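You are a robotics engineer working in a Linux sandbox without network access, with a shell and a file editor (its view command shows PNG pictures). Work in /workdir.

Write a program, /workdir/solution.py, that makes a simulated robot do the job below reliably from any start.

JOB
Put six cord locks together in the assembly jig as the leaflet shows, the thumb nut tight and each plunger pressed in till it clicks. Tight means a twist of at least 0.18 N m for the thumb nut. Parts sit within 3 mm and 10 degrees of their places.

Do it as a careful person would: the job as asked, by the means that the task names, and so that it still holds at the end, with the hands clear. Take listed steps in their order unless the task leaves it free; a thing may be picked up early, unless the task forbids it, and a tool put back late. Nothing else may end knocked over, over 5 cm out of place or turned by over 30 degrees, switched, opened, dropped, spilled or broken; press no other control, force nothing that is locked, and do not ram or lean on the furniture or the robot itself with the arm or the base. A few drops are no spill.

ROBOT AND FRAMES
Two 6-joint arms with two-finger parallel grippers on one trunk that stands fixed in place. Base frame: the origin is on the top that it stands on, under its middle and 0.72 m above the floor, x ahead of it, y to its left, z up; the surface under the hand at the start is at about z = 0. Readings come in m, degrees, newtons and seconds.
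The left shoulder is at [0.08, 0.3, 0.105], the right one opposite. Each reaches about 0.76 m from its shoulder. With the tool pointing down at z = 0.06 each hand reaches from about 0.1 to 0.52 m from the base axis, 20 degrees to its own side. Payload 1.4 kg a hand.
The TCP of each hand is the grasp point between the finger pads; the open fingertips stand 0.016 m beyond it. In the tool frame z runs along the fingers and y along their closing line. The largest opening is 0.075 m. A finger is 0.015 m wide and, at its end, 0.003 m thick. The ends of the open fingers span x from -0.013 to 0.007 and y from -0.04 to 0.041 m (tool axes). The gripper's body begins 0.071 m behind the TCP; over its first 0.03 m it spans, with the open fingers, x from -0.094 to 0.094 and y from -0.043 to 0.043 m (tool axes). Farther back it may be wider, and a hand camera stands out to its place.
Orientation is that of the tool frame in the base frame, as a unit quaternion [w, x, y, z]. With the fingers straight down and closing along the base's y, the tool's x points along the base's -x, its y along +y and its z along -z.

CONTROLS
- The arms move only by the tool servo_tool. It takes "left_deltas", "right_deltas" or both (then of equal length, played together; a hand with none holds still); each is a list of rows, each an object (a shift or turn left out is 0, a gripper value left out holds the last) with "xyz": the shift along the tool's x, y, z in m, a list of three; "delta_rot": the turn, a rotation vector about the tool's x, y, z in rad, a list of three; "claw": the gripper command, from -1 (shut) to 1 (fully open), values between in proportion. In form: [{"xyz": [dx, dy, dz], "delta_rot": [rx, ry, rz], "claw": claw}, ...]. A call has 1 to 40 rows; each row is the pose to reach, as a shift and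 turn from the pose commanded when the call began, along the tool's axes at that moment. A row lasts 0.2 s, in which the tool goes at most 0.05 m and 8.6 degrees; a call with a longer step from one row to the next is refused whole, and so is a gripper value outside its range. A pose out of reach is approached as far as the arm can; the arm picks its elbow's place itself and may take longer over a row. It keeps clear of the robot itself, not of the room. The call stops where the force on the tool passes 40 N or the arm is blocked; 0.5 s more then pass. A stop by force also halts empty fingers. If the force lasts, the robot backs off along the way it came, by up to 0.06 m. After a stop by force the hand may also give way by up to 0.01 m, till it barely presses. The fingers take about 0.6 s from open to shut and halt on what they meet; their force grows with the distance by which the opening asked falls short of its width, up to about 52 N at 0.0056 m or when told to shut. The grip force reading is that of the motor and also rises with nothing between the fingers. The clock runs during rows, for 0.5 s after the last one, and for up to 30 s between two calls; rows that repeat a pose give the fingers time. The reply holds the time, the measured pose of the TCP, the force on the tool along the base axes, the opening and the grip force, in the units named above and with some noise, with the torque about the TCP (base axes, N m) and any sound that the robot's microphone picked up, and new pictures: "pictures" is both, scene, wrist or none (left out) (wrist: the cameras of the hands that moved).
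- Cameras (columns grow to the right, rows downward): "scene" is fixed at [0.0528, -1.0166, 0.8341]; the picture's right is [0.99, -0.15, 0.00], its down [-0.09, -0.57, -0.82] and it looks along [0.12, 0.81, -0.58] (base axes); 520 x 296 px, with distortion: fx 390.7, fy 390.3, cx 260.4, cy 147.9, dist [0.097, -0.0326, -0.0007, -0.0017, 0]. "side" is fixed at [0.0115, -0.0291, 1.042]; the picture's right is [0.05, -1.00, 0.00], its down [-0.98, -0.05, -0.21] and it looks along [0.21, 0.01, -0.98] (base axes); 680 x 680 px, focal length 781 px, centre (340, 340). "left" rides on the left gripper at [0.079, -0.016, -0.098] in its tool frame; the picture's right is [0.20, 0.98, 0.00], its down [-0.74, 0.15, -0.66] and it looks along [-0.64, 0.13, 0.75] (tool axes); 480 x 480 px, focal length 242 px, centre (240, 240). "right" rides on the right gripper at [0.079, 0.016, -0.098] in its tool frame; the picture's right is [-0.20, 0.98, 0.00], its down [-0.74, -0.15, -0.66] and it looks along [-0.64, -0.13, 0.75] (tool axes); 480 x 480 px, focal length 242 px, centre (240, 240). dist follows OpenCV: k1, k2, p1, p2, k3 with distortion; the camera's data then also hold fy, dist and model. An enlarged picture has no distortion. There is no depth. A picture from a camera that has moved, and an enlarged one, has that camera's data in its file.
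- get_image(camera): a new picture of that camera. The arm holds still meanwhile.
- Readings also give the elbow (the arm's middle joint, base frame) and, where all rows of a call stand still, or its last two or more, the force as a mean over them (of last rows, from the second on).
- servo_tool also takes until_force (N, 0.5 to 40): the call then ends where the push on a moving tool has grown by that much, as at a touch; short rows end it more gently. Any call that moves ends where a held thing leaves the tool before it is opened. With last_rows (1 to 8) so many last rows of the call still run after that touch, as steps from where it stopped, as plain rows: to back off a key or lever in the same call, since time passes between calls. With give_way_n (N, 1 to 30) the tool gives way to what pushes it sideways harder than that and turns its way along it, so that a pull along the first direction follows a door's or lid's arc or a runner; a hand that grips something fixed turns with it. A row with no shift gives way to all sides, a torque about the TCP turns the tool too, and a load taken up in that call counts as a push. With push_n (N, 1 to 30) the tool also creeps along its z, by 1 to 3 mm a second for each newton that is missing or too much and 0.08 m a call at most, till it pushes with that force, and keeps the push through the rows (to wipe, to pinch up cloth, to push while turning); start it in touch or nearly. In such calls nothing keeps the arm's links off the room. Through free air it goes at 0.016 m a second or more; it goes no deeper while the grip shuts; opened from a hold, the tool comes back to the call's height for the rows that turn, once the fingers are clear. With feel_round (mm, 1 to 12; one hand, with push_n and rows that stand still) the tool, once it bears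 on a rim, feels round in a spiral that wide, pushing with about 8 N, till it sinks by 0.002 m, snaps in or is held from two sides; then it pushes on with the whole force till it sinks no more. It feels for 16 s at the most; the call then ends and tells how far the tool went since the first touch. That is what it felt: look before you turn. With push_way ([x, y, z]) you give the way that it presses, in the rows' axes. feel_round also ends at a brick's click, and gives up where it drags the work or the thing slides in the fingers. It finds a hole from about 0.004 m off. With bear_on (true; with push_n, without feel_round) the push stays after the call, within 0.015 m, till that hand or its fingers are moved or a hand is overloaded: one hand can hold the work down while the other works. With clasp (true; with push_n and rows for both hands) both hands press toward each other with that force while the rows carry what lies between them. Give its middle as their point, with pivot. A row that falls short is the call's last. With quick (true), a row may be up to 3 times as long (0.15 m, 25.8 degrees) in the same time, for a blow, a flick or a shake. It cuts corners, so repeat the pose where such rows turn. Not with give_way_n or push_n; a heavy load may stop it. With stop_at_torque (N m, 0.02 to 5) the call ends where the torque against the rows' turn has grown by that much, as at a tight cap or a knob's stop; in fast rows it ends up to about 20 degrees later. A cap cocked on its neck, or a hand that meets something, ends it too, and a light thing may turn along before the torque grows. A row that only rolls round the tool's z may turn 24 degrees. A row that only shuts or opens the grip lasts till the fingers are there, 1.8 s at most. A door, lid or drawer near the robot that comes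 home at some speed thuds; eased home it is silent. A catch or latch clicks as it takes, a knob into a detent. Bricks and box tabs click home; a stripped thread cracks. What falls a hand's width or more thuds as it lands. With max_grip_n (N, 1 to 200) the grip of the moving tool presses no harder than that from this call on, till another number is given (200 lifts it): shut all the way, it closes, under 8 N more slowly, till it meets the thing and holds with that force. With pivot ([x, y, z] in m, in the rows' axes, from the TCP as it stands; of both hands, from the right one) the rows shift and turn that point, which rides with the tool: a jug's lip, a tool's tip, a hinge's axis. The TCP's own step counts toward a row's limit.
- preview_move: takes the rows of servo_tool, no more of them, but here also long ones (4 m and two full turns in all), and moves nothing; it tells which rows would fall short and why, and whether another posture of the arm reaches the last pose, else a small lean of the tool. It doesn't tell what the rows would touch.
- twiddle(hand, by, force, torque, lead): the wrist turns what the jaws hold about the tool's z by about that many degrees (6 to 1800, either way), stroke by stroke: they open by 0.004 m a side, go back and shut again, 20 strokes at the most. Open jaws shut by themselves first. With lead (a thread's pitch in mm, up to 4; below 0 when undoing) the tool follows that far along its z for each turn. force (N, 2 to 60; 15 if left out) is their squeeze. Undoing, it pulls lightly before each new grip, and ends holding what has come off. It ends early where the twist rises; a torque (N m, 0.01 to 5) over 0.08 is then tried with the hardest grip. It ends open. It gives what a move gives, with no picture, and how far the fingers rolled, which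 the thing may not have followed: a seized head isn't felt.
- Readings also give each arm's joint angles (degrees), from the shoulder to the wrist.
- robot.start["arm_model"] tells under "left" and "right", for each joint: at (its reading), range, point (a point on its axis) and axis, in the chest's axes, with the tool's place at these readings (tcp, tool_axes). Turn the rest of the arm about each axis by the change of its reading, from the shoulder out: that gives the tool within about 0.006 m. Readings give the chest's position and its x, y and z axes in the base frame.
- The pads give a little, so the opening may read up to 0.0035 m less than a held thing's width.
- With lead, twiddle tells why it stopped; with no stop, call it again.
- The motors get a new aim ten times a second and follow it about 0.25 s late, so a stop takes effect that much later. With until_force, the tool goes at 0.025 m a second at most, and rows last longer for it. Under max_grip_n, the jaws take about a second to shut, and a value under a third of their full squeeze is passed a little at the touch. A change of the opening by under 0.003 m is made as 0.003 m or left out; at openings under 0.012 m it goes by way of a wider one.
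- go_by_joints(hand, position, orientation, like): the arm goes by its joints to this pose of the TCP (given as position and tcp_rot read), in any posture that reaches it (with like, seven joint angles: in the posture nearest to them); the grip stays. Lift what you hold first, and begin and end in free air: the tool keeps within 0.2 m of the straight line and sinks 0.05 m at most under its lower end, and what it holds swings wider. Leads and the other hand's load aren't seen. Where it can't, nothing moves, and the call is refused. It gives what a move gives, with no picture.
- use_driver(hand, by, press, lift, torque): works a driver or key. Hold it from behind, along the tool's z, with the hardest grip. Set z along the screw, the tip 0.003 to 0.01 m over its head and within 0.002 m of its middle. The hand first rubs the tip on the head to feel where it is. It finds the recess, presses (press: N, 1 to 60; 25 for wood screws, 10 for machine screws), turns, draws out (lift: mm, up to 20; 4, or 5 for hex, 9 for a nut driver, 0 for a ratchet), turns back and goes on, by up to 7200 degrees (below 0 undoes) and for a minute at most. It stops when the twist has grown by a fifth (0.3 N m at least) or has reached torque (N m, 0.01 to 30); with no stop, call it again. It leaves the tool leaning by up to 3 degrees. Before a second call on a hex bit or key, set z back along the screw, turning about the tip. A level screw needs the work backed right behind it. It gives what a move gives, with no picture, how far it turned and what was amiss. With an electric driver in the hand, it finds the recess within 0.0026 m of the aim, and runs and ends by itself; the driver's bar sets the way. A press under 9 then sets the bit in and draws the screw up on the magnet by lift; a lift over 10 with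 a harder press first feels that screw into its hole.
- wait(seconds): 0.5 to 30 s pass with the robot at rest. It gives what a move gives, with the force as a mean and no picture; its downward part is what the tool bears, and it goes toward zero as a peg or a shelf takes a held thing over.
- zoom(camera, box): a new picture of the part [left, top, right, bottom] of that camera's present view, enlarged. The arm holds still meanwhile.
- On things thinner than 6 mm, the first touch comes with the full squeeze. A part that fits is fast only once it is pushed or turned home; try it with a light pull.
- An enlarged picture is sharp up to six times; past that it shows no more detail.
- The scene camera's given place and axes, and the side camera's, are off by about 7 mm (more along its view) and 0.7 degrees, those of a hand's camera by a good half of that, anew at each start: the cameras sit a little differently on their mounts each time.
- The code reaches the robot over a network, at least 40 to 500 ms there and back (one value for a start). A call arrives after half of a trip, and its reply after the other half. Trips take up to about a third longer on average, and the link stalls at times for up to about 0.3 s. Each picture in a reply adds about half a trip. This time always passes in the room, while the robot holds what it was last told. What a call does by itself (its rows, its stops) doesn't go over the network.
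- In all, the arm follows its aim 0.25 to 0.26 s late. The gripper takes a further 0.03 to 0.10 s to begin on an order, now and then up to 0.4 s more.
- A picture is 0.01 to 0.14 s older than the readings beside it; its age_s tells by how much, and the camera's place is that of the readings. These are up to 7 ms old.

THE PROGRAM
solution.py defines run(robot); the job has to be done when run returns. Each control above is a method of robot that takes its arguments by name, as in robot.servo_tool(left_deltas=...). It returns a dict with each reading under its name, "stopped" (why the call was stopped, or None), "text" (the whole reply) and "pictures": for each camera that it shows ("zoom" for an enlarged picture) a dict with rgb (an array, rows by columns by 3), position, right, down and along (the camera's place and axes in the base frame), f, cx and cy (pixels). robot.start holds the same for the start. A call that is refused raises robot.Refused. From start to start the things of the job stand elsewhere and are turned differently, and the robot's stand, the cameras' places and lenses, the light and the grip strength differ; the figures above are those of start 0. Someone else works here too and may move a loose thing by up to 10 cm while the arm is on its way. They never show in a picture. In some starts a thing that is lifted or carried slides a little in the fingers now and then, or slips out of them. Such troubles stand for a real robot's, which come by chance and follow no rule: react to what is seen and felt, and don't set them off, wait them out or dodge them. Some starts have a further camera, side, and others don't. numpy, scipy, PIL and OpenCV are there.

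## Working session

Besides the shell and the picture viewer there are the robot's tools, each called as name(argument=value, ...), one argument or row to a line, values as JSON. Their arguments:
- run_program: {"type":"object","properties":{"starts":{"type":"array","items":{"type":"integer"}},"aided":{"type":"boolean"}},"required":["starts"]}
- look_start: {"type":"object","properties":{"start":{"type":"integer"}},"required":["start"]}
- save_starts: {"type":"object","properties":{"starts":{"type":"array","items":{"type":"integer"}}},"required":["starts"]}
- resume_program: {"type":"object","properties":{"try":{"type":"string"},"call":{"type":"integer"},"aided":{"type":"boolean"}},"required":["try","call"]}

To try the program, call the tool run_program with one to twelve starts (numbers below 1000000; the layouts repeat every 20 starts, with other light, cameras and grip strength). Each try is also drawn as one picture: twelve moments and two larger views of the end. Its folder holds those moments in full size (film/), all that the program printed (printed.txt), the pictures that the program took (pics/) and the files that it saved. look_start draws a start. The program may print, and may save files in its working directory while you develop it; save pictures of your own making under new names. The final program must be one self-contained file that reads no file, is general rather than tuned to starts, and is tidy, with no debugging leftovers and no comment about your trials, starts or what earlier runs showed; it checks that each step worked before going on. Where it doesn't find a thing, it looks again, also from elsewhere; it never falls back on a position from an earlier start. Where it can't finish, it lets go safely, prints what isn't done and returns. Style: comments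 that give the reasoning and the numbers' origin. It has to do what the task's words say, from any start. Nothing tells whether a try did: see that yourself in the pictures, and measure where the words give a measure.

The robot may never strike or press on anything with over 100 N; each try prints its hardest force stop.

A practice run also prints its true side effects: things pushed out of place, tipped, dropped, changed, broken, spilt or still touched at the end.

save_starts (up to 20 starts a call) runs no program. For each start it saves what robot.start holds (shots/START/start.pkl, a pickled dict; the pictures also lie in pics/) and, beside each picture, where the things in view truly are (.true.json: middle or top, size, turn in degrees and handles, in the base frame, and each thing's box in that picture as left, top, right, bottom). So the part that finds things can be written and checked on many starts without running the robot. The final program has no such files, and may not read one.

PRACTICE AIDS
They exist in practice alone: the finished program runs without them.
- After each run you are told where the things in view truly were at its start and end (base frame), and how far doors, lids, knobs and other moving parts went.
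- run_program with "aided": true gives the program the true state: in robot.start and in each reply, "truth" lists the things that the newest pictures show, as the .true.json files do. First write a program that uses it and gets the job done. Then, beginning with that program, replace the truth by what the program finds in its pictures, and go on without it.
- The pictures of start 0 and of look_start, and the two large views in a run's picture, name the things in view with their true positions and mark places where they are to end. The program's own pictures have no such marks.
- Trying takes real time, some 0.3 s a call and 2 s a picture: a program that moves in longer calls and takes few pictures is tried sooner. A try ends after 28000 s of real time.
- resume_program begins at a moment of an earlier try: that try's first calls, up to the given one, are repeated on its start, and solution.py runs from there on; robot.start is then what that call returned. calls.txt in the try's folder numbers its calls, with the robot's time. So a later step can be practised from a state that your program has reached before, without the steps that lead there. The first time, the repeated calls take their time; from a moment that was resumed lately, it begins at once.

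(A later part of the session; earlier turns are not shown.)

run_program(
  starts=[450012,461113,472214,483315,494416,505517,516618,527719,453020,464123,475226,486329],
)

```text
start 450012: the program ran to its end; ended at 1900 s after 1432 calls; force stops 0; side effects: none; picture: runs/074_start450012/film.png
truly, at the start (base frame, m): keeper bar middle [0.39, 0.098, 0.006], turned -90.0 degrees; cord lock ball middle [0.465, 0.237, 0.01], turned 68.0 degrees; small spring middle [0.252, 0.211, 0.005], turned -81.0 degrees; cord lock ball middle [0.311, 0.264, 0.01], turned -1.0 degrees; cord lock ball middle [0.071, 0.117, 0.01], turned 143.0 degrees; small spring middle [0.256, 0.066, 0.005], turned -168.0 degrees; cord lock ball middle [0.208, 0.163, 0.01], turned -3.0 degrees; small spring middle [0.24, 0.121, 0.004], turned -90.0 degrees; cord lock ball middle [0.042, -0.121, 0.01], turned 46.0 degrees; cord lock ball middle [0.263, 0.119, 0.01], turned 94.0 degrees; small spring middle [0.402, -0.095, 0.005], turned -71.0 degrees; thumb nut middle [0.431, -0.266, 0.008], turned -55.0 degrees; loose plunger middle [0.193, -0.26, 0.006], turned -87.0 degrees; loose plunger middle [0.26, -0.004, 0.006], turned 113.0 degrees; loose plunger middle [0.44, 0.042, 0.006], turned -5.0 degrees; loose plunger middle [0.253, -0.052, 0.006], turned -93.0 degrees
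truly, at the end (base frame, m): keeper bar middle [0.22, -0.027, 0.024], turned -90.0 degrees; cord lock ball middle [0.22, -0.1, 0.019], turned 91.0 degrees; small spring middle [0.22, 0.046, 0.016], turned 137.0 degrees; cord lock ball middle [0.22, -0.068, 0.019], turned -90.0 degrees; cord lock ball middle [0.22, 0.014, 0.019], turned 90.0 degrees; small spring middle [0.219, 0.078, 0.016], turned 103.0 degrees; cord lock ball middle [0.22, 0.045, 0.019], turned -91.0 degrees; small spring middle [0.22, -0.133, 0.016], turned -4.0 degrees; cord lock ball middle [0.22, -0.132, 0.019], turned 90.0 degrees; cord lock ball middle [0.22, 0.077, 0.019], turned 91.0 degrees; small spring middle [0.22, -0.102, 0.016], turned 106.0 degrees; thumb nut middle [0.22, -0.028, 0.038], turned -84.0 degrees; loose plunger middle [0.22, 0.077, 0.032], turned -89.0 degrees; loose plunger middle [0.22, 0.045, 0.032], turned -91.0 degrees; loose plunger middle [0.22, -0.132, 0.032], turned 90.0 degrees; loose plunger middle [0.22, 0.014, 0.032], turned -88.0 degrees
All six cord locks are put together.

start 461113: the program ran to its end; ended at 2031 s after 1242 calls; force stops 0; side effects: none; picture: runs/074_start461113/film.png
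truly, at the start (base frame, m): keeper bar middle [0.44, 0.148, 0.006], turned -90.0 degrees; cord lock ball middle [0.394, 0.101, 0.01], turned -92.0 degrees; cord lock ball middle [0.494, 0.243, 0.01], turned 100.0 degrees; small spring middle [0.437, -0.135, 0.005], turned -56.0 degrees; cord lock ball middle [0.502, 0.117, 0.01], turned -15.0 degrees; cord lock ball middle [0.171, 0.123, 0.01], turned -109.0 degrees; cord lock ball middle [0.309, 0.075, 0.01], turned 176.0 degrees; small spring middle [0.427, -0.208, 0.004], turned 93.0 degrees; cord lock ball middle [0.139, -0.122, 0.01], turned -52.0 degrees; small spring middle [0.48, -0.178, 0.005], turned 63.0 degrees; thumb nut middle [0.488, -0.218, 0.008], turned -136.0 degrees; loose plunger middle [0.208, 0.283, 0.006], turned -149.0 degrees; loose plunger middle [0.503, 0.026, 0.006], turned 68.0 degrees; loose plunger middle [0.198, -0.083, 0.006], turned 64.0 degrees; loose plunger middle [0.241, -0.181, 0.006], turned 14.0 degrees; loose plunger middle [0.434, -0.073, 0.006], turned -18.0 degrees
truly, at the end (base frame, m): keeper bar middle [0.27, 0.023, 0.024], turned 90.0 degrees; cord lock ball middle [0.27, -0.018, 0.019], turned -89.0 degrees; cord lock ball middle [0.27, 0.128, 0.019], turned -90.0 degrees; cord lock ball middle [0.27, -0.051, 0.019], turned -91.0 degrees; cord lock ball middle [0.27, 0.096, 0.019], turned -90.0 degrees; cord lock ball middle [0.27, 0.064, 0.019], turned 91.0 degrees; cord lock ball middle [0.27, -0.083, 0.019], turned -91.0 degrees; thumb nut middle [0.27, 0.023, 0.038], turned -180.0 degrees; loose plunger middle [0.27, 0.128, 0.032], turned 91.0 degrees; loose plunger middle [0.27, 0.064, 0.032], turned -89.0 degrees; loose plunger middle [0.27, -0.018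, 0.032], turned 91.0 degrees; loose plunger middle [0.27, -0.051, 0.032], turned -90.0 degrees; loose plunger middle [0.27, -0.083, 0.032], turned -92.0 degrees; loose plunger middle [0.27, 0.096, 0.032], turned 89.0 degrees; sample tube middle [0.245, -0.351, 0.033], turned -31.0 degrees; sample tube middle [0.311, -0.351, 0.033], turned 0.0 degrees
All six cord locks are put together.

start 472214: the program ran to its end; ended at 1917 s after 1283 calls; force stops 0; side effects: none; picture: runs/074_start472214/film.png
truly, at the start (base frame, m): keeper bar middle [0.438, 0.184, 0.006], turned -89.0 degrees; cord lock ball middle [0.49, 0.199, 0.01], turned 130.0 degrees; small spring middle [0.1, -0.053, 0.005], turned -144.0 degrees; cord lock ball middle [0.387, 0.033, 0.01], turned 85.0 degrees; small spring middle [0.474, -0.097, 0.005], turned 37.0 degrees; cord lock ball middle [0.241, 0.244, 0.01], turned 178.0 degrees; small spring middle [0.054, -0.126, 0.005], turned -53.0 degrees; cord lock ball middle [0.16, -0.01, 0.01], turned 82.0 degrees; small spring middle [0.208, 0.173, 0.005], turned 72.0 degrees; cord lock ball middle [0.495, 0.074, 0.01], turned 149.0 degrees; cord lock ball middle [0.297, 0.259, 0.01], turned -169.0 degrees; small spring middle [0.212, -0.086, 0.005], turned -5.0 degrees; thumb nut middle [0.134, -0.144, 0.008], turned 137.0 degrees; loose plunger middle [0.309, -0.03, 0.006], turned 162.0 degrees; loose plunger middle [0.47, -0.185, 0.006], turned -9.0 degrees; loose plunger middle [0.444, -0.005, 0.006], turned -149.0 degrees
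truly, at the end (base frame, m): keeper bar middle [0.27, 0.023, 0.024], turned 90.0 degrees; cord lock ball middle [0.27, -0.082, 0.019], turned 88.0 degrees; small spring middle [0.271, -0.02, 0.016], turned -82.0 degrees; cord lock ball middle [0.27, 0.064, 0.019], turned 89.0 degrees; cord lock ball middle [0.27, 0.096, 0.019], turned 89.0 degrees; small spring middle [0.27, 0.097, 0.016], turned -161.0 degrees; cord lock ball middle [0.27, -0.018, 0.019], turned 89.0 degrees; small spring middle [0.27, 0.127, 0.016], turned 56.0 degrees; cord lock ball middle [0.27, -0.05, 0.019], turned 90.0 degrees; cord lock ball middle [0.27, 0.128, 0.019], turned 89.0 degrees; small spring middle [0.27, -0.083, 0.016], turned -68.0 degrees; thumb nut middle [0.27, 0.023, 0.038], turned 151.0 degrees; loose plunger middle [0.27, -0.05, 0.032], turned -89.0 degrees; loose plunger middle [0.27, -0.082, 0.032], turned -92.0 degrees; loose plunger middle [0.27, -0.018, 0.032], turned 89.0 degrees; loose plunger middle [0.27, 0.064, 0.032], turned 91.0 degrees
Having another go: the fingers don't have the plunger.
All six cord locks are put together.

start 483315: the program ran to its end; ended at 1771 s after 1344 calls; force stops 0; side effects: none; picture: runs/074_start483315/film.png
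truly, at the start (base frame, m): keeper bar middle [0.39, 0.148, 0.006], turned -90.0 degrees; cord lock ball middle [0.15, 0.098, 0.01], turned 45.0 degrees; small spring middle [0.315, 0.248, 0.01], turned -121.0 degrees; cord lock ball middle [0.161, 0.034, 0.01], turned -102.0 degrees; cord lock ball middle [0.187, 0.207, 0.01], turned 101.0 degrees; cord lock ball middle [0.12, 0.051, 0.01], turned 162.0 degrees; cord lock ball middle [0.26, -0.069, 0.01], turned -176.0 degrees; small spring middle [0.399, -0.117, 0.005], turned 87.0 degrees; cord lock ball middle [0.09, -0.054, 0.01], turned -40.0 degrees; thumb nut middle [0.438, -0.197, 0.008], turned -133.0 degrees; loose plunger middle [0.348, 0.342, 0.006], turned -29.0 degrees; loose plunger middle [0.417, -0.024, 0.006], turned -82.0 degrees; loose plunger middle [0.227, -0.149, 0.008], turned -119.0 degrees; loose plunger middle [0.449, -0.081, 0.006], turned -65.0 degrees; loose plunger middle [0.261, 0.001, 0.006], turned 6.0 degrees; loose plunger middle [0.388, -0.193, 0.006], turned -89.0 degrees
truly, at the end (base frame, m): keeper bar middle [0.22, 0.023, 0.024], turned -90.0 degrees; cord lock ball middle [0.22, 0.096, 0.019], turned 90.0 degrees; cord lock ball middle [0.22, 0.064, 0.019], turned -91.0 degrees; cord lock ball middle [0.22, 0.128, 0.019], turned 89.0 degrees; cord lock ball middle [0.22, -0.018, 0.019], turned -90.0 degrees; cord lock ball middle [0.22, -0.082, 0.019], turned -91.0 degrees; small spring middle [0.219, -0.049, 0.016], turned 74.0 degrees; cord lock ball middle [0.22, -0.05, 0.019], turned -90.0 degrees; thumb nut middle [0.22, 0.022, 0.038], turned -176.0 degrees; loose plunger middle [0.22, 0.128, 0.032], turned 88.0 degrees; loose plunger middle [0.22, 0.096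, 0.032], turned 90.0 degrees; loose plunger middle [0.22, -0.05, 0.032], turned 90.0 degrees; loose plunger middle [0.22, -0.018, 0.032], turned 90.0 degrees; loose plunger middle [0.22, -0.082, 0.032], turned 89.0 degrees; loose plunger middle [0.22, 0.064, 0.032], turned 90.0 degrees; sample tube middle [0.261, -0.351, 0.033], turned 0.0 degrees
All six cord locks are put together.

start 494416: the program ran to its end; ended at 1717 s after 1350 calls; force stops 0; side effects: none; picture: runs/074_start494416/film.png
truly, at the start (base frame, m): keeper bar middle [0.44, 0.148, 0.006], turned -90.0 degrees; cord lock ball middle [0.312, 0.209, 0.01], turned 114.0 degrees; small spring middle [0.497, -0.193, 0.005], turned 39.0 degrees; cord lock ball middle [0.413, 0.321, 0.01], turned 140.0 degrees; small spring middle [0.447, -0.179, 0.005], turned -103.0 degrees; cord lock ball middle [0.225, 0.077, 0.01], turned -161.0 degrees; cord lock ball middle [0.344, 0.021, 0.01], turned -24.0 degrees; small spring middle [0.314, -0.063, 0.005], turned 29.0 degrees; cord lock ball middle [0.451, -0.035, 0.01], turned -170.0 degrees; small spring middle [0.213, -0.153, 0.005], turned -157.0 degrees; cord lock ball middle [0.158, 0.049, 0.01], turned -89.0 degrees; small spring middle [0.282, -0.124, 0.01], turned 163.0 degrees; thumb nut middle [0.153, -0.172, 0.008], turned -83.0 degrees; loose plunger middle [0.261, 0.28, 0.006], turned 160.0 degrees; loose plunger middle [0.2, -0.042, 0.006], turned 131.0 degrees; loose plunger middle [0.448, -0.072, 0.006], turned 152.0 degrees
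truly, at the end (base frame, m): keeper bar middle [0.27, 0.022, 0.024], turned 90.0 degrees; cord lock ball middle [0.27, 0.127, 0.019], turned 89.0 degrees; small spring middle [0.27, 0.127, 0.016], turned -170.0 degrees; cord lock ball middle [0.27, -0.083, 0.019], turned 90.0 degrees; small spring middle [0.27, 0.096, 0.016], turned -118.0 degrees; cord lock ball middle [0.27, 0.095, 0.019], turned -89.0 degrees; cord lock ball middle [0.27, 0.063, 0.019], turned -89.0 degrees; small spring middle [0.271, -0.05, 0.016], turned 24.0 degrees; cord lock ball middle [0.27, -0.019, 0.019], turned -90.0 degrees; small spring middle [0.27, -0.083, 0.016], turned -173.0 degrees; cord lock ball middle [0.27, -0.051, 0.019], turned -90.0 degrees; small spring middle [0.27, -0.019, 0.016], turned 15.0 degrees; thumb nut middle [0.27, 0.022, 0.038], turned -40.0 degrees; loose plunger middle [0.27, 0.127, 0.032], turned 91.0 degrees; loose plunger middle [0.27, -0.083, 0.032], turned -90.0 degrees; loose plunger middle [0.27, -0.019, 0.032], turned -91.0 degrees
All six cord locks are put together.

start 505517: the program ran to its end; ended at 2075 s after 1411 calls; force stops 0; side effects: none; picture: runs/074_start505517/film.png
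truly, at the start (base frame, m): keeper bar middle [0.439, 0.17, 0.006], turned -88.0 degrees; cord lock ball middle [0.21, 0.06, 0.01], turned 50.0 degrees; cord lock ball middle [0.233, 0.23, 0.01], turned 80.0 degrees; small spring middle [0.483, 0.098, 0.005], turned -51.0 degrees; cord lock ball middle [0.311, -0.164, 0.01], turned 95.0 degrees; cord lock ball middle [0.317, 0.072, 0.01], turned 95.0 degrees; cord lock ball middle [0.204, 0.114, 0.01], turned 130.0 degrees; cord lock ball middle [0.143, -0.075, 0.01], turned 57.0 degrees; thumb nut middle [0.145, -0.155, 0.008], turned -116.0 degrees; loose plunger middle [0.347, 0.032, 0.006], turned 140.0 degrees; loose plunger middle [0.472, -0.093, 0.006], turned 161.0 degrees; loose plunger middle [0.473, -0.19, 0.006], turned -117.0 degrees; loose plunger middle [0.499, 0.176, 0.006], turned 176.0 degrees; loose plunger middle [0.436, -0.032, 0.006], turned -134.0 degrees; loose plunger middle [0.139, 0.047, 0.006], turned -54.0 degrees; sample tube middle [0.377, -0.282, 0.033], turned 47.0 degrees
truly, at the end (base frame, m): keeper bar middle [0.27, 0.023, 0.024], turned 90.0 degrees; cord lock ball middle [0.27, 0.096, 0.019], turned 89.0 degrees; cord lock ball middle [0.27, -0.018, 0.019], turned -89.0 degrees; cord lock ball middle [0.27, -0.05, 0.019], turned 89.0 degrees; cord lock ball middle [0.27, 0.128, 0.019], turned 88.0 degrees; cord lock ball middle [0.27, 0.064, 0.019], turned 88.0 degrees; cord lock ball middle [0.27, -0.082, 0.019], turned 90.0 degrees; thumb nut middle [0.27, 0.023, 0.038], turned -147.0 degrees; loose plunger middle [0.27, 0.096, 0.032], turned 89.0 degrees; loose plunger middle [0.27, -0.082, 0.032], turned -91.0 degrees; loose plunger middle [0.27, -0.05, 0.032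], turned -91.0 degrees; loose plunger middle [0.27, -0.018, 0.032], turned 91.0 degrees; loose plunger middle [0.27, 0.064, 0.032], turned 88.0 degrees; loose plunger middle [0.27, 0.128, 0.032], turned 90.0 degrees; sample tube middle [0.245, -0.351, 0.033], turned -31.0 degrees; sample tube middle [0.245, -0.282, 0.033], turned 141.0 degrees
Having another go: the ball isn't where it was.
Having another go: the thumb nut doesn't go in.
All six cord locks are put together.

start 516618: the program ran to its end; ended at 1973 s after 1270 calls; force stops 0; side effects: none; picture: runs/074_start516618/film.png
truly, at the start (base frame, m): keeper bar middle [0.403, 0.134, 0.006], turned 89.0 degrees; cord lock ball middle [0.182, 0.362, 0.01], turned 91.0 degrees; small spring middle [0.331, 0.183, 0.01], turned -65.0 degrees; cord lock ball middle [0.13, 0.212, 0.01], turned 100.0 degrees; cord lock ball middle [0.325, 0.077, 0.009], turned -5.0 degrees; cord lock ball middle [0.433, -0.125, 0.01], turned -52.0 degrees; cord lock ball middle [0.425, -0.044, 0.01], turned -11.0 degrees; cord lock ball middle [0.257, 0.059, 0.01], turned -58.0 degrees; thumb nut middle [0.21, -0.173, 0.008], turned -43.0 degrees; loose plunger middle [0.446, 0.199, 0.006], turned -111.0 degrees; loose plunger middle [0.102, -0.105, 0.006], turned -123.0 degrees; loose plunger middle [0.149, 0.155, 0.006], turned 94.0 degrees; loose plunger middle [0.134, -0.035, 0.006], turned 85.0 degrees; loose plunger middle [0.393, -0.159, 0.006], turned 24.0 degrees; loose plunger middle [0.164, -0.09, 0.006], turned -19.0 degrees; sample tube middle [0.393, -0.3, 0.033], turned 94.0 degrees
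truly, at the end (base frame, m): keeper bar middle [0.22, 0.073, 0.024], turned 90.0 degrees; cord lock ball middle [0.22, 0.032, 0.019], turned -90.0 degrees; cord lock ball middle [0.22, 0.146, 0.019], turned 89.0 degrees; cord lock ball middle [0.22, 0.178, 0.019], turned 90.0 degrees; cord lock ball middle [0.22, 0.0, 0.019], turned -88.0 degrees; cord lock ball middle [0.22, -0.032, 0.019], turned 91.0 degrees; cord lock ball middle [0.22, 0.114, 0.019], turned -90.0 degrees; thumb nut middle [0.22, 0.073, 0.038], turned -32.0 degrees; loose plunger middle [0.22, 0.146, 0.032], turned 89.0 degrees; loose plunger middle [0.22, 0.0, 0.032], turned -88.0 degrees; loose plunger middle [0.22, 0.178, 0.032], turned 91.0 degrees; loose plunger middle [0.22, -0.032, 0.032], turned -89.0 degrees; loose plunger middle [0.22, 0.032, 0.032], turned 90.0 degrees; loose plunger middle [0.22, 0.114, 0.032], turned -90.0 degrees; sample tube middle [0.261, -0.301, 0.033], turned 0.0 degrees; sample tube middle [0.327, -0.301, 0.033], turned -125.0 degrees
Having another go: the ball isn't where it was.
All six cord locks are put together.

start 527719: the program ran to its end; ended at 1928 s after 1207 calls; force stops 0; side effects: none; picture: runs/074_start527719/film.png
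truly, at the start (base frame, m): keeper bar middle [0.419, 0.113, 0.006], turned -92.0 degrees; cord lock ball middle [0.488, -0.126, 0.01], turned 115.0 degrees; cord lock ball middle [0.159, 0.04, 0.01], turned -174.0 degrees; cord lock ball middle [0.323, -0.156, 0.01], turned -102.0 degrees; cord lock ball middle [0.247, 0.223, 0.01], turned 14.0 degrees; cord lock ball middle [0.268, -0.264, 0.01], turned 0.0 degrees; cord lock ball middle [0.441, -0.076, 0.01], turned -111.0 degrees; small spring middle [0.329, -0.317, 0.005], turned 174.0 degrees; thumb nut middle [0.23, -0.189, 0.008], turned -105.0 degrees; loose plunger middle [0.488, -0.201, 0.006], turned -130.0 degrees; loose plunger middle [0.179, -0.326, 0.006], turned 171.0 degrees; loose plunger middle [0.31, -0.202, 0.006], turned -176.0 degrees; loose plunger middle [0.198, -0.146, 0.006], turned 18.0 degrees; loose plunger middle [0.477, -0.054, 0.006], turned 179.0 degrees; loose plunger middle [0.486, 0.087, 0.006], turned 140.0 degrees; sample tube middle [0.377, -0.382, 0.033], turned 47.0 degrees
truly, at the end (base frame, m): keeper bar middle [0.27, -0.078, 0.024], turned -90.0 degrees; cord lock ball middle [0.27, -0.119, 0.019], turned 91.0 degrees; cord lock ball middle [0.27, 0.027, 0.019], turned 90.0 degrees; cord lock ball middle [0.27, -0.151, 0.019], turned -91.0 degrees; cord lock ball middle [0.27, -0.005, 0.019], turned -90.0 degrees; cord lock ball middle [0.27, -0.183, 0.019], turned 90.0 degrees; cord lock ball middle [0.27, -0.037, 0.019], turned -90.0 degrees; thumb nut middle [0.27, -0.078, 0.038], turned -19.0 degrees; loose plunger middle [0.27, -0.183, 0.032], turned -90.0 degrees; loose plunger middle [0.27, -0.005, 0.032], turned 90.0 degrees; loose plunger middle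 [0.27, 0.027, 0.032], turned -90.0 degrees; loose plunger middle [0.27, -0.151, 0.032], turned 89.0 degrees; loose plunger middle [0.27, -0.037, 0.032], turned -90.0 degrees; loose plunger middle [0.27, -0.119, 0.032], turned -90.0 degrees; sample tube middle [0.245, -0.382, 0.033], turned 141.0 degrees; sample tube middle [0.311, -0.383, 0.033], turned -78.0 degrees
All six cord locks are put together.

start 453020: the program ran to its end; ended at 1830 s after 1367 calls; force stops 0; side effects: none; picture: runs/074_start453020/film.png
truly, at the start (base frame, m): keeper bar middle [0.39, 0.098, 0.006], turned -90.0 degrees; cord lock ball middle [0.442, 0.092, 0.01], turned -42.0 degrees; small spring middle [0.445, 0.021, 0.005], turned -56.0 degrees; cord lock ball middle [0.205, 0.182, 0.01], turned 73.0 degrees; small spring middle [0.33, 0.102, 0.01], turned -83.0 degrees; cord lock ball middle [0.233, 0.309, 0.01], turned 35.0 degrees; small spring middle [0.467, -0.262, 0.005], turned -94.0 degrees; cord lock ball middle [0.191, 0.134, 0.009], turned 77.0 degrees; cord lock ball middle [0.337, -0.031, 0.01], turned -153.0 degrees; small spring middle [0.172, -0.201, 0.005], turned -19.0 degrees; cord lock ball middle [0.394, -0.177, 0.01], turned -115.0 degrees; small spring middle [0.255, -0.165, 0.005], turned 121.0 degrees; thumb nut middle [0.242, -0.21, 0.008], turned 103.0 degrees; loose plunger middle [0.148, 0.219, 0.006], turned -16.0 degrees; loose plunger middle [0.264, -0.024, 0.006], turned 167.0 degrees; loose plunger middle [0.419, -0.069, 0.006], turned 51.0 degrees
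truly, at the end (base frame, m): keeper bar middle [0.22, -0.028, 0.024], turned -90.0 degrees; cord lock ball middle [0.22, -0.101, 0.019], turned -90.0 degrees; small spring middle [0.22, 0.012, 0.016], turned -8.0 degrees; cord lock ball middle [0.22, 0.013, 0.019], turned 91.0 degrees; small spring middle [0.22, 0.079, 0.016], turned -47.0 degrees; cord lock ball middle [0.22, 0.077, 0.019], turned -90.0 degrees; small spring middle [0.22, -0.067, 0.016], turned -124.0 degrees; cord lock ball middle [0.22, 0.045, 0.019], turned -90.0 degrees; cord lock ball middle [0.22, -0.069, 0.019], turned -90.0 degrees; small spring middle [0.22, -0.1, 0.016], turned 71.0 degrees; cord lock ball middle [0.22, -0.133, 0.019], turned -90.0 degrees; small spring middle [0.22, -0.133, 0.016], turned -134.0 degrees; thumb nut middle [0.22, -0.028, 0.038], turned 121.0 degrees; loose plunger middle [0.22, 0.045, 0.032], turned 90.0 degrees; loose plunger middle [0.22, 0.077, 0.032], turned -90.0 degrees; loose plunger middle [0.22, -0.069, 0.032], turned -90.0 degrees
Having another go: the thumb nut isn't where it was.
All six cord locks are put together.

start 464123: the program ran to its end; ended at 1790 s after 1238 calls; force stops 0; side effects: none; picture: runs/074_start464123/film.png
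truly, at the start (base frame, m): keeper bar middle [0.44, 0.148, 0.006], turned -90.0 degrees; cord lock ball middle [0.373, 0.017, 0.01], turned -128.0 degrees; small spring middle [0.193, 0.127, 0.005], turned 90.0 degrees; cord lock ball middle [0.499, 0.163, 0.01], turned 68.0 degrees; small spring middle [0.499, -0.029, 0.005], turned -162.0 degrees; cord lock ball middle [0.324, -0.055, 0.01], turned -90.0 degrees; cord lock ball middle [0.384, 0.343, 0.01], turned -12.0 degrees; small spring middle [0.316, 0.039, 0.005], turned 45.0 degrees; cord lock ball middle [0.312, 0.079, 0.01], turned -140.0 degrees; small spring middle [0.187, -0.039, 0.005], turned -83.0 degrees; cord lock ball middle [0.231, 0.099, 0.01], turned 46.0 degrees; small spring middle [0.466, -0.178, 0.005], turned -130.0 degrees; thumb nut middle [0.134, -0.199, 0.008], turned 28.0 degrees; loose plunger middle [0.173, 0.027, 0.006], turned -79.0 degrees; loose plunger middle [0.49, -0.096, 0.006], turned 90.0 degrees; loose plunger middle [0.218, -0.082, 0.006], turned 154.0 degrees
truly, at the end (base frame, m): keeper bar middle [0.27, 0.023, 0.024], turned 90.0 degrees; cord lock ball middle [0.27, -0.082, 0.019], turned 90.0 degrees; small spring middle [0.27, 0.128, 0.016], turned 134.0 degrees; cord lock ball middle [0.27, -0.018, 0.019], turned 90.0 degrees; small spring middle [0.27, -0.018, 0.016], turned 141.0 degrees; cord lock ball middle [0.27, -0.05, 0.019], turned -92.0 degrees; cord lock ball middle [0.27, 0.128, 0.019], turned -89.0 degrees; small spring middle [0.27, 0.063, 0.016], turned -44.0 degrees; cord lock ball middle [0.27, 0.064, 0.019], turned 89.0 degrees; small spring middle [0.27, -0.051, 0.016], turned -170.0 degrees; cord lock ball middle [0.27, 0.096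, 0.019], turned 92.0 degrees; small spring middle [0.27, -0.083, 0.016], turned -163.0 degrees; thumb nut middle [0.27, 0.023, 0.038], turned 81.0 degrees; loose plunger middle [0.27, 0.128, 0.032], turned 91.0 degrees; loose plunger middle [0.27, -0.018, 0.032], turned -90.0 degrees; loose plunger middle [0.27, -0.082, 0.032], turned -90.0 degrees
All six cord locks are put together.

start 475226: the program ran to its end; ended at 2396 s after 1619 calls; force stops 0; side effects: none; picture: runs/074_start475226/film.png
truly, at the start (base frame, m): keeper bar middle [0.465, 0.068, 0.006], turned -87.0 degrees; cord lock ball middle [0.196, 0.295, 0.01], turned 89.0 degrees; small spring middle [0.518, -0.144, 0.005], turned -97.0 degrees; cord lock ball middle [0.355, 0.436, 0.01], turned 101.0 degrees; small spring middle [0.417, 0.196, 0.005], turned 83.0 degrees; cord lock ball middle [0.422, 0.369, 0.01], turned -98.0 degrees; small spring middle [0.348, 0.11, 0.005], turned 12.0 degrees; cord lock ball middle [0.457, 0.29, 0.01], turned 85.0 degrees; small spring middle [0.409, 0.138, 0.005], turned 174.0 degrees; cord lock ball middle [0.471, 0.247, 0.01], turned 130.0 degrees; small spring middle [0.203, 0.037, 0.005], turned 50.0 degrees; cord lock ball middle [0.432, -0.129, 0.01], turned -89.0 degrees; small spring middle [0.195, 0.003, 0.005], turned -122.0 degrees; thumb nut middle [0.154, -0.046, 0.008], turned -67.0 degrees; loose plunger middle [0.174, 0.156, 0.006], turned -90.0 degrees; loose plunger middle [0.168, -0.106, 0.006], turned 41.0 degrees
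truly, at the end (base frame, m): keeper bar middle [0.271, 0.123, 0.024], turned -90.0 degrees; cord lock ball middle [0.27, 0.196, 0.019], turned 90.0 degrees; small spring middle [0.27, 0.229, 0.016], turned 149.0 degrees; cord lock ball middle [0.27, 0.082, 0.019], turned 91.0 degrees; small spring middle [0.27, 0.195, 0.016], turned -99.0 degrees; cord lock ball middle [0.27, 0.049, 0.019], turned 89.0 degrees; small spring middle [0.27, 0.082, 0.016], turned -162.0 degrees; cord lock ball middle [0.27, 0.163, 0.019], turned 90.0 degrees; small spring middle [0.27, 0.163, 0.016], turned 12.0 degrees; cord lock ball middle [0.27, 0.228, 0.019], turned 88.0 degrees; small spring middle [0.27, 0.05, 0.016], turned -81.0 degrees; cord lock ball middle [0.27, 0.018, 0.019], turned -90.0 degrees; small spring middle [0.27, 0.018, 0.016], turned -52.0 degrees; thumb nut middle [0.27, 0.122, 0.038], turned 152.0 degrees; loose plunger middle [0.27, 0.163, 0.032], turned -90.0 degrees; loose plunger middle [0.27, 0.082, 0.032], turned -90.0 degrees
Having another go: a part has slipped out of the left hand.
Having another go: a part has slipped out of the left hand.
All six cord locks are put together.

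start 486329: the program ran to its end; ended at 2053 s after 1315 calls; force stops 0; side effects: none; picture: runs/074_start486329/film.png
truly, at the start (base frame, m): keeper bar middle [0.44, 0.248, 0.006], turned -90.0 degrees; cord lock ball middle [0.196, 0.238, 0.01], turned -35.0 degrees; small spring middle [0.32, 0.239, 0.005], turned 78.0 degrees; cord lock ball middle [0.194, 0.315, 0.01], turned 47.0 degrees; cord lock ball middle [0.24, 0.382, 0.01], turned -103.0 degrees; small spring middle [0.439, -0.128, 0.005], turned 19.0 degrees; cord lock ball middle [0.398, 0.152, 0.01], turned 90.0 degrees; cord lock ball middle [0.222, -0.119, 0.01], turned -174.0 degrees; cord lock ball middle [0.493, 0.204, 0.01], turned -42.0 degrees; thumb nut middle [0.456, 0.041, 0.008], turned 157.0 degrees; loose plunger middle [0.397, 0.241, 0.006], turned 51.0 degrees; loose plunger middle [0.329, 0.136, 0.006], turned 27.0 degrees; loose plunger middle [0.304, -0.001, 0.006], turned 82.0 degrees; loose plunger middle [0.22, -0.005, 0.006], turned -53.0 degrees; loose plunger middle [0.32, 0.175, 0.006], turned 117.0 degrees; loose plunger middle [0.513, -0.134, 0.006], turned -179.0 degrees
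truly, at the end (base frame, m): keeper bar middle [0.27, 0.123, 0.024], turned 90.0 degrees; cord lock ball middle [0.27, 0.196, 0.019], turned -91.0 degrees; cord lock ball middle [0.27, 0.082, 0.019], turned -89.0 degrees; small spring middle [0.271, 0.165, 0.016], turned -76.0 degrees; cord lock ball middle [0.27, 0.164, 0.019], turned 90.0 degrees; cord lock ball middle [0.27, 0.018, 0.019], turned -90.0 degrees; cord lock ball middle [0.27, 0.05, 0.019], turned -91.0 degrees; thumb nut middle [0.27, 0.123, 0.038], turned -26.0 degrees; loose plunger middle [0.27, 0.164, 0.032], turned -91.0 degrees; loose plunger middle [0.27, 0.196, 0.032], turned 89.0 degrees; loose plunger middle [0.27, 0.018, 0.032], turned 90.0 degrees; loose plunger middle [0.27, 0.05, 0.032], turned -91.0 degrees; loose plunger middle [0.27, 0.227, 0.032], turned -93.0 degrees; loose plunger middle [0.27, 0.082, 0.032], turned -89.0 degrees; sample tube middle [0.245, -0.251, 0.033], turned -31.0 degrees; sample tube middle [0.311, -0.251, 0.033], turned 0.0 degrees
Having another go: the ball hasn't stayed as it was put.
All six cord locks are put together.
```

```bash
cd /workdir && ls runs/074_start475226 runs/074_start475226/film; python3 -c "
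from PIL import Image
import glob
for f in sorted(glob.glob('runs/074_start475226/film/*'))[-4:]+['runs/074_start475226/film.png']: print(f,Image.open(f).size)"; for d in runs/074_*; do echo -n "$d clicks: "; grep -o -E "heard:[^\"]{0,40}(snap|click)" $d/replies.txt 2>/dev/null | wc -l; done
```

```text
runs/074_start475226:
calls.txt
film
film.png
pics
printed.txt
solution.py

runs/074_start475226/film:
00_0s.png
01_51s.png
02_101s.png
03_233s.png
04_358s.png
05_553s.png
06_759s.png
07_941s.png
08_1158s.png
09_1582s.png
10_1951s.png
11_2396s.png
runs/074_start475226/film/08_1158s.png (640, 400)
runs/074_start475226/film/09_1582s.png (640, 400)
runs/074_start475226/film/10_1951s.png (640, 400)
runs/074_start475226/film/11_2396s.png (640, 400)
runs/074_start475226/film.png (1280, 1000)
runs/074_start450012 clicks: 0
runs/074_start453020 clicks: 0
runs/074_start461113 clicks: 0
runs/074_start464123 clicks: 0
runs/074_start472214 clicks: 0
runs/074_start475226 clicks: 0
runs/074_start483315 clicks: 0
runs/074_start486329 clicks: 0
runs/074_start494416 clicks: 0
runs/074_start505517 clicks: 0
runs/074_start516618 clicks: 0
runs/074_start527719 clicks: 0
```

View /workdir/runs/074_start475226/film.png

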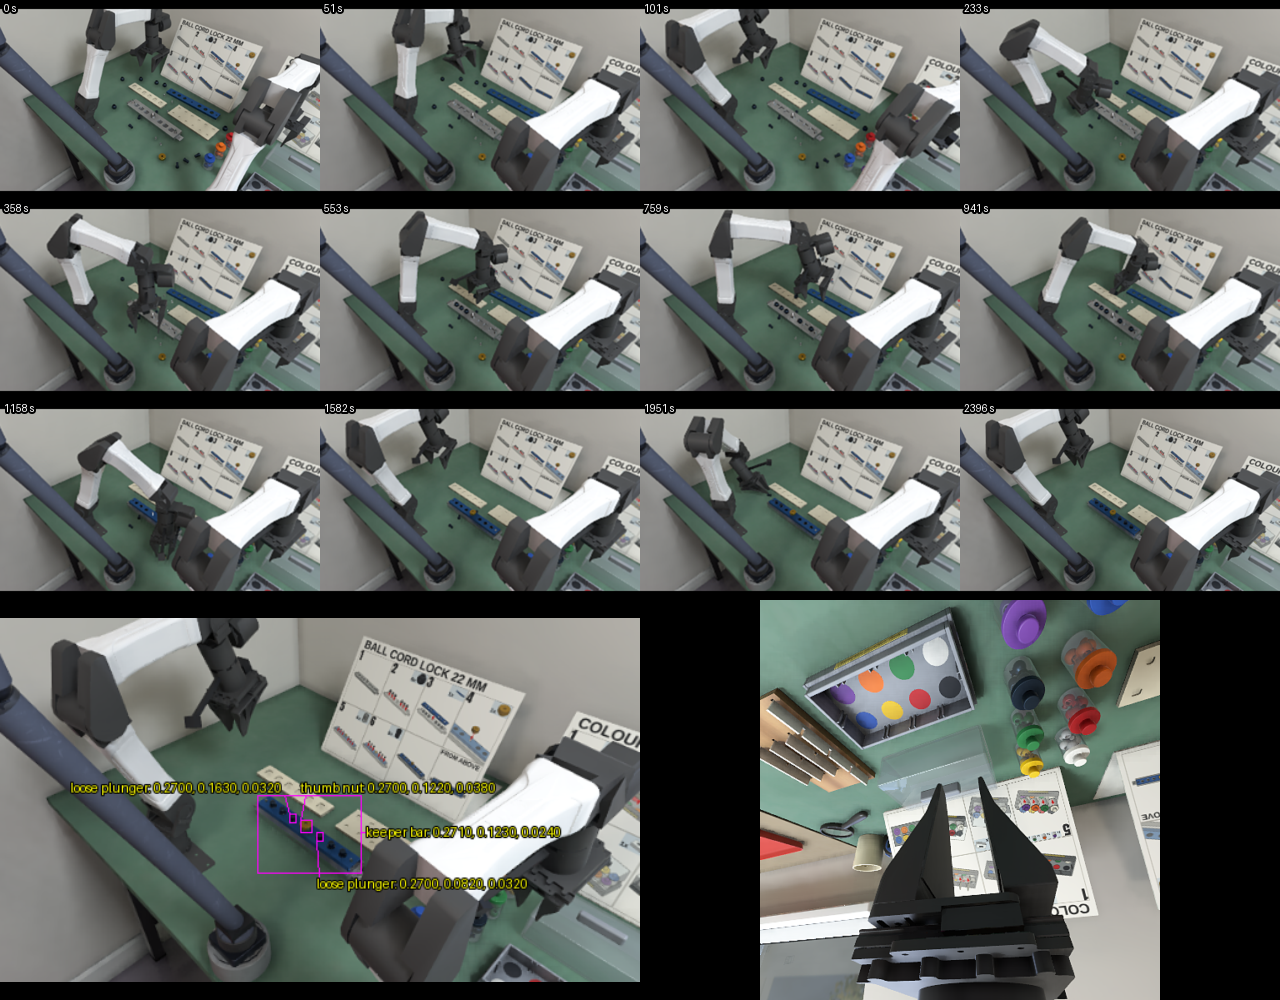

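```bash
cd /workdir && ls runs/074_start475226/pics | tail -6; tail -4 runs/074_start475226/calls.txt | cut -c1-200; python3 - <<'E'
import glob,cv2,numpy as np
tiles=[]
for d in sorted(glob.glob('/workdir/runs/074_*')):
    im=cv2.imread(sorted(glob.glob(d+'/film/*'))[-1])
    b,g,r=[im[...,k].astype(float)+4 for k in range(3)]
    m=((b/r>1.9)&(b/g>1.25)).astype(np.uint8)
    m=cv2.morphologyEx(m,cv2.MORPH_CLOSE,np.ones((9,9)))
    n,l,st,c=cv2.connectedComponentsWithStats(m)
    k=1+st[1:,4].argmax();x,y=c[k].astype(int)
    x=np.clip(x,80,560);y=np.clip(y,55,345)
    t=cv2.resize(im[y-55:y+55,x-80:x+80],None,fx=3,fy=3,interpolation=cv2.INTER_CUBIC)
    t=(255*(t/255)**.7).astype(np.uint8)
    cv2.putText(t,d[-6:],(5,20),0,.6,(0,255,255),2);tiles.append(t)
cv2.imwrite('/workdir/v/ends074.png',np.vstack([np.hstack(tiles[i:i+3]) for i in range(0,12,3)]))
E
```

```text
993_zoom.json
993_zoom.png
997_left.json
997_left.png
999_left.json
999_left.png
1616 2391.2 s servo_tool
1617 2391.3 s get_image
1618 2391.5 s zoom
1619 2395.8 s servo_tool
```

View /workdir/v/ends074.png

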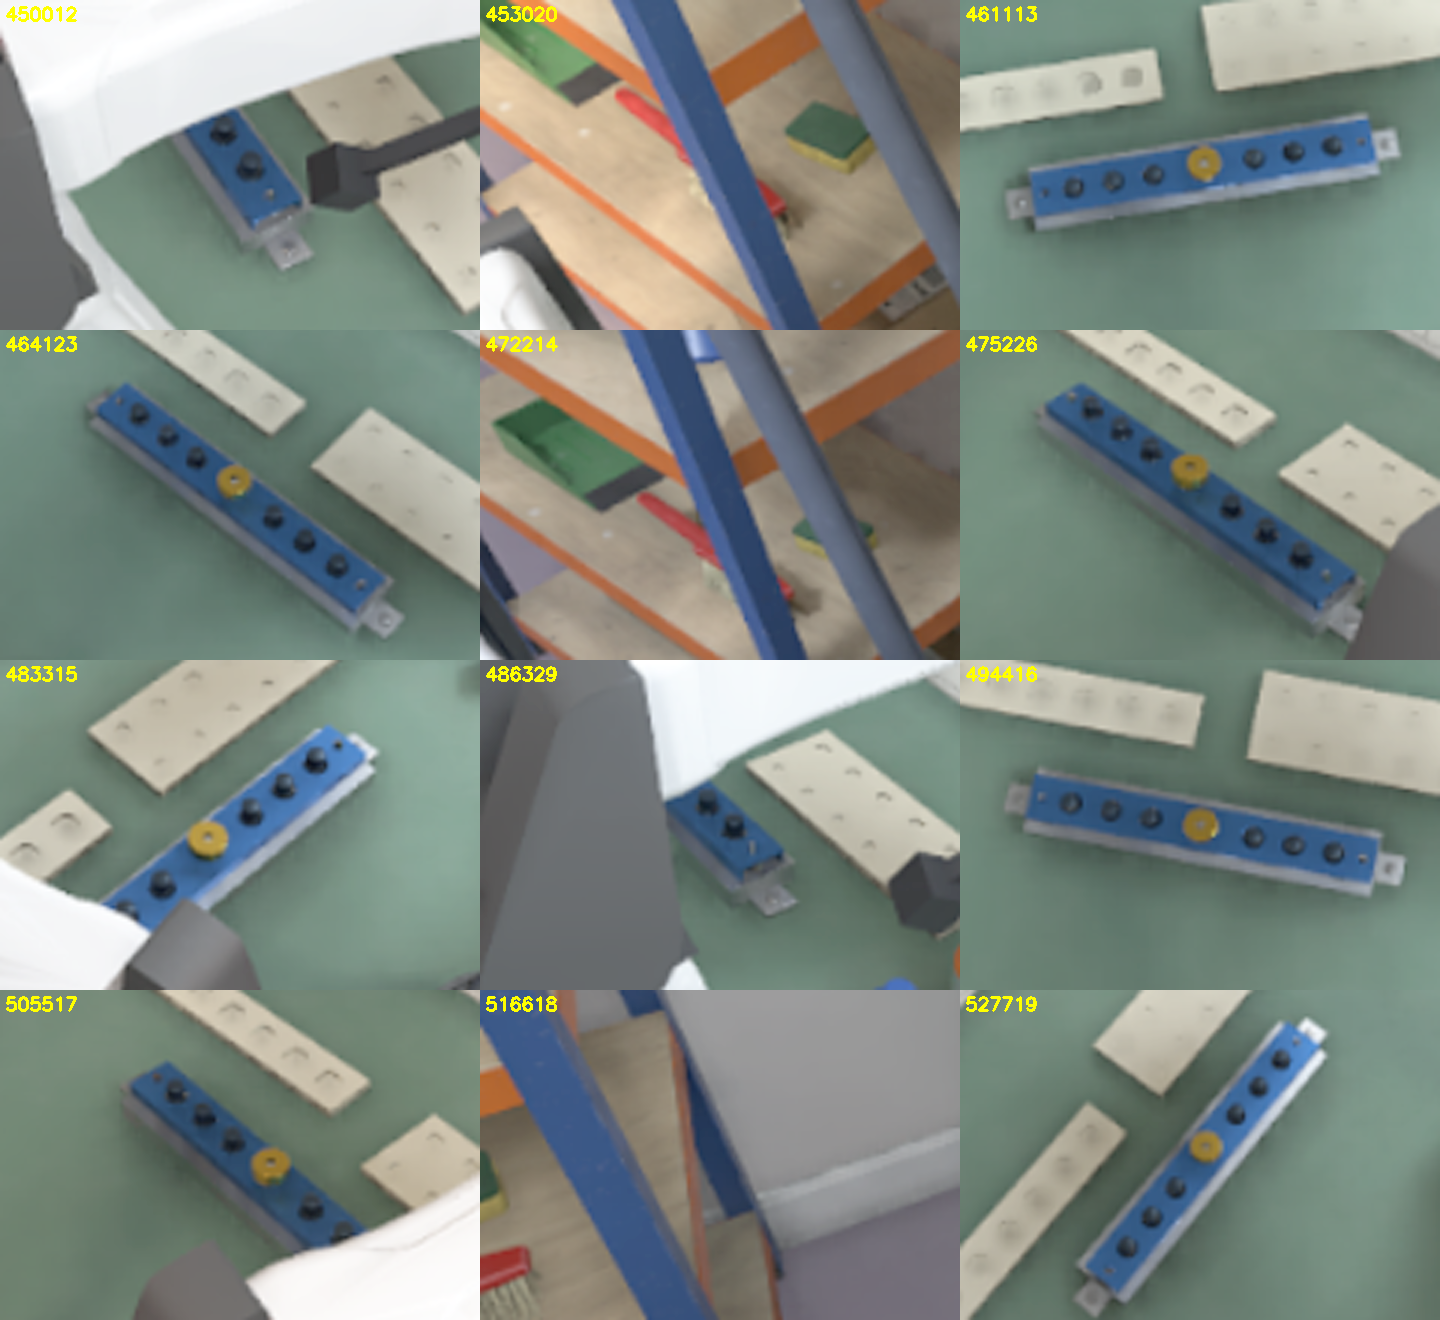

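```bash
cd /workdir && python3 - <<'E'
import glob,cv2,numpy as np,os
rows=[]
for s in (450012,453020,472214):
    d=f'/workdir/runs/074_start{s}'
    fs=sorted([f for f in glob.glob(d+'/pics/*.png') if 'zoom' not in f],key=lambda f:int(os.path.basename(f).split('_')[0]))
    a=cv2.imread(fs[-1]);b=cv2.resize(cv2.imread(sorted(glob.glob(d+'/film/*'))[-1]),(768,480),interpolation=cv2.INTER_CUBIC)
    t=(255*(np.hstack([a,b])/255)**.75).astype(np.uint8)
    cv2.putText(t,f'{s} {os.path.basename(fs[-1])}',(5,20),0,.6,(0,255,255),2);rows.append(t)
cv2.imwrite('/workdir/v/ends074b.png',np.vstack(rows))
E
```

```text
(no output)
```

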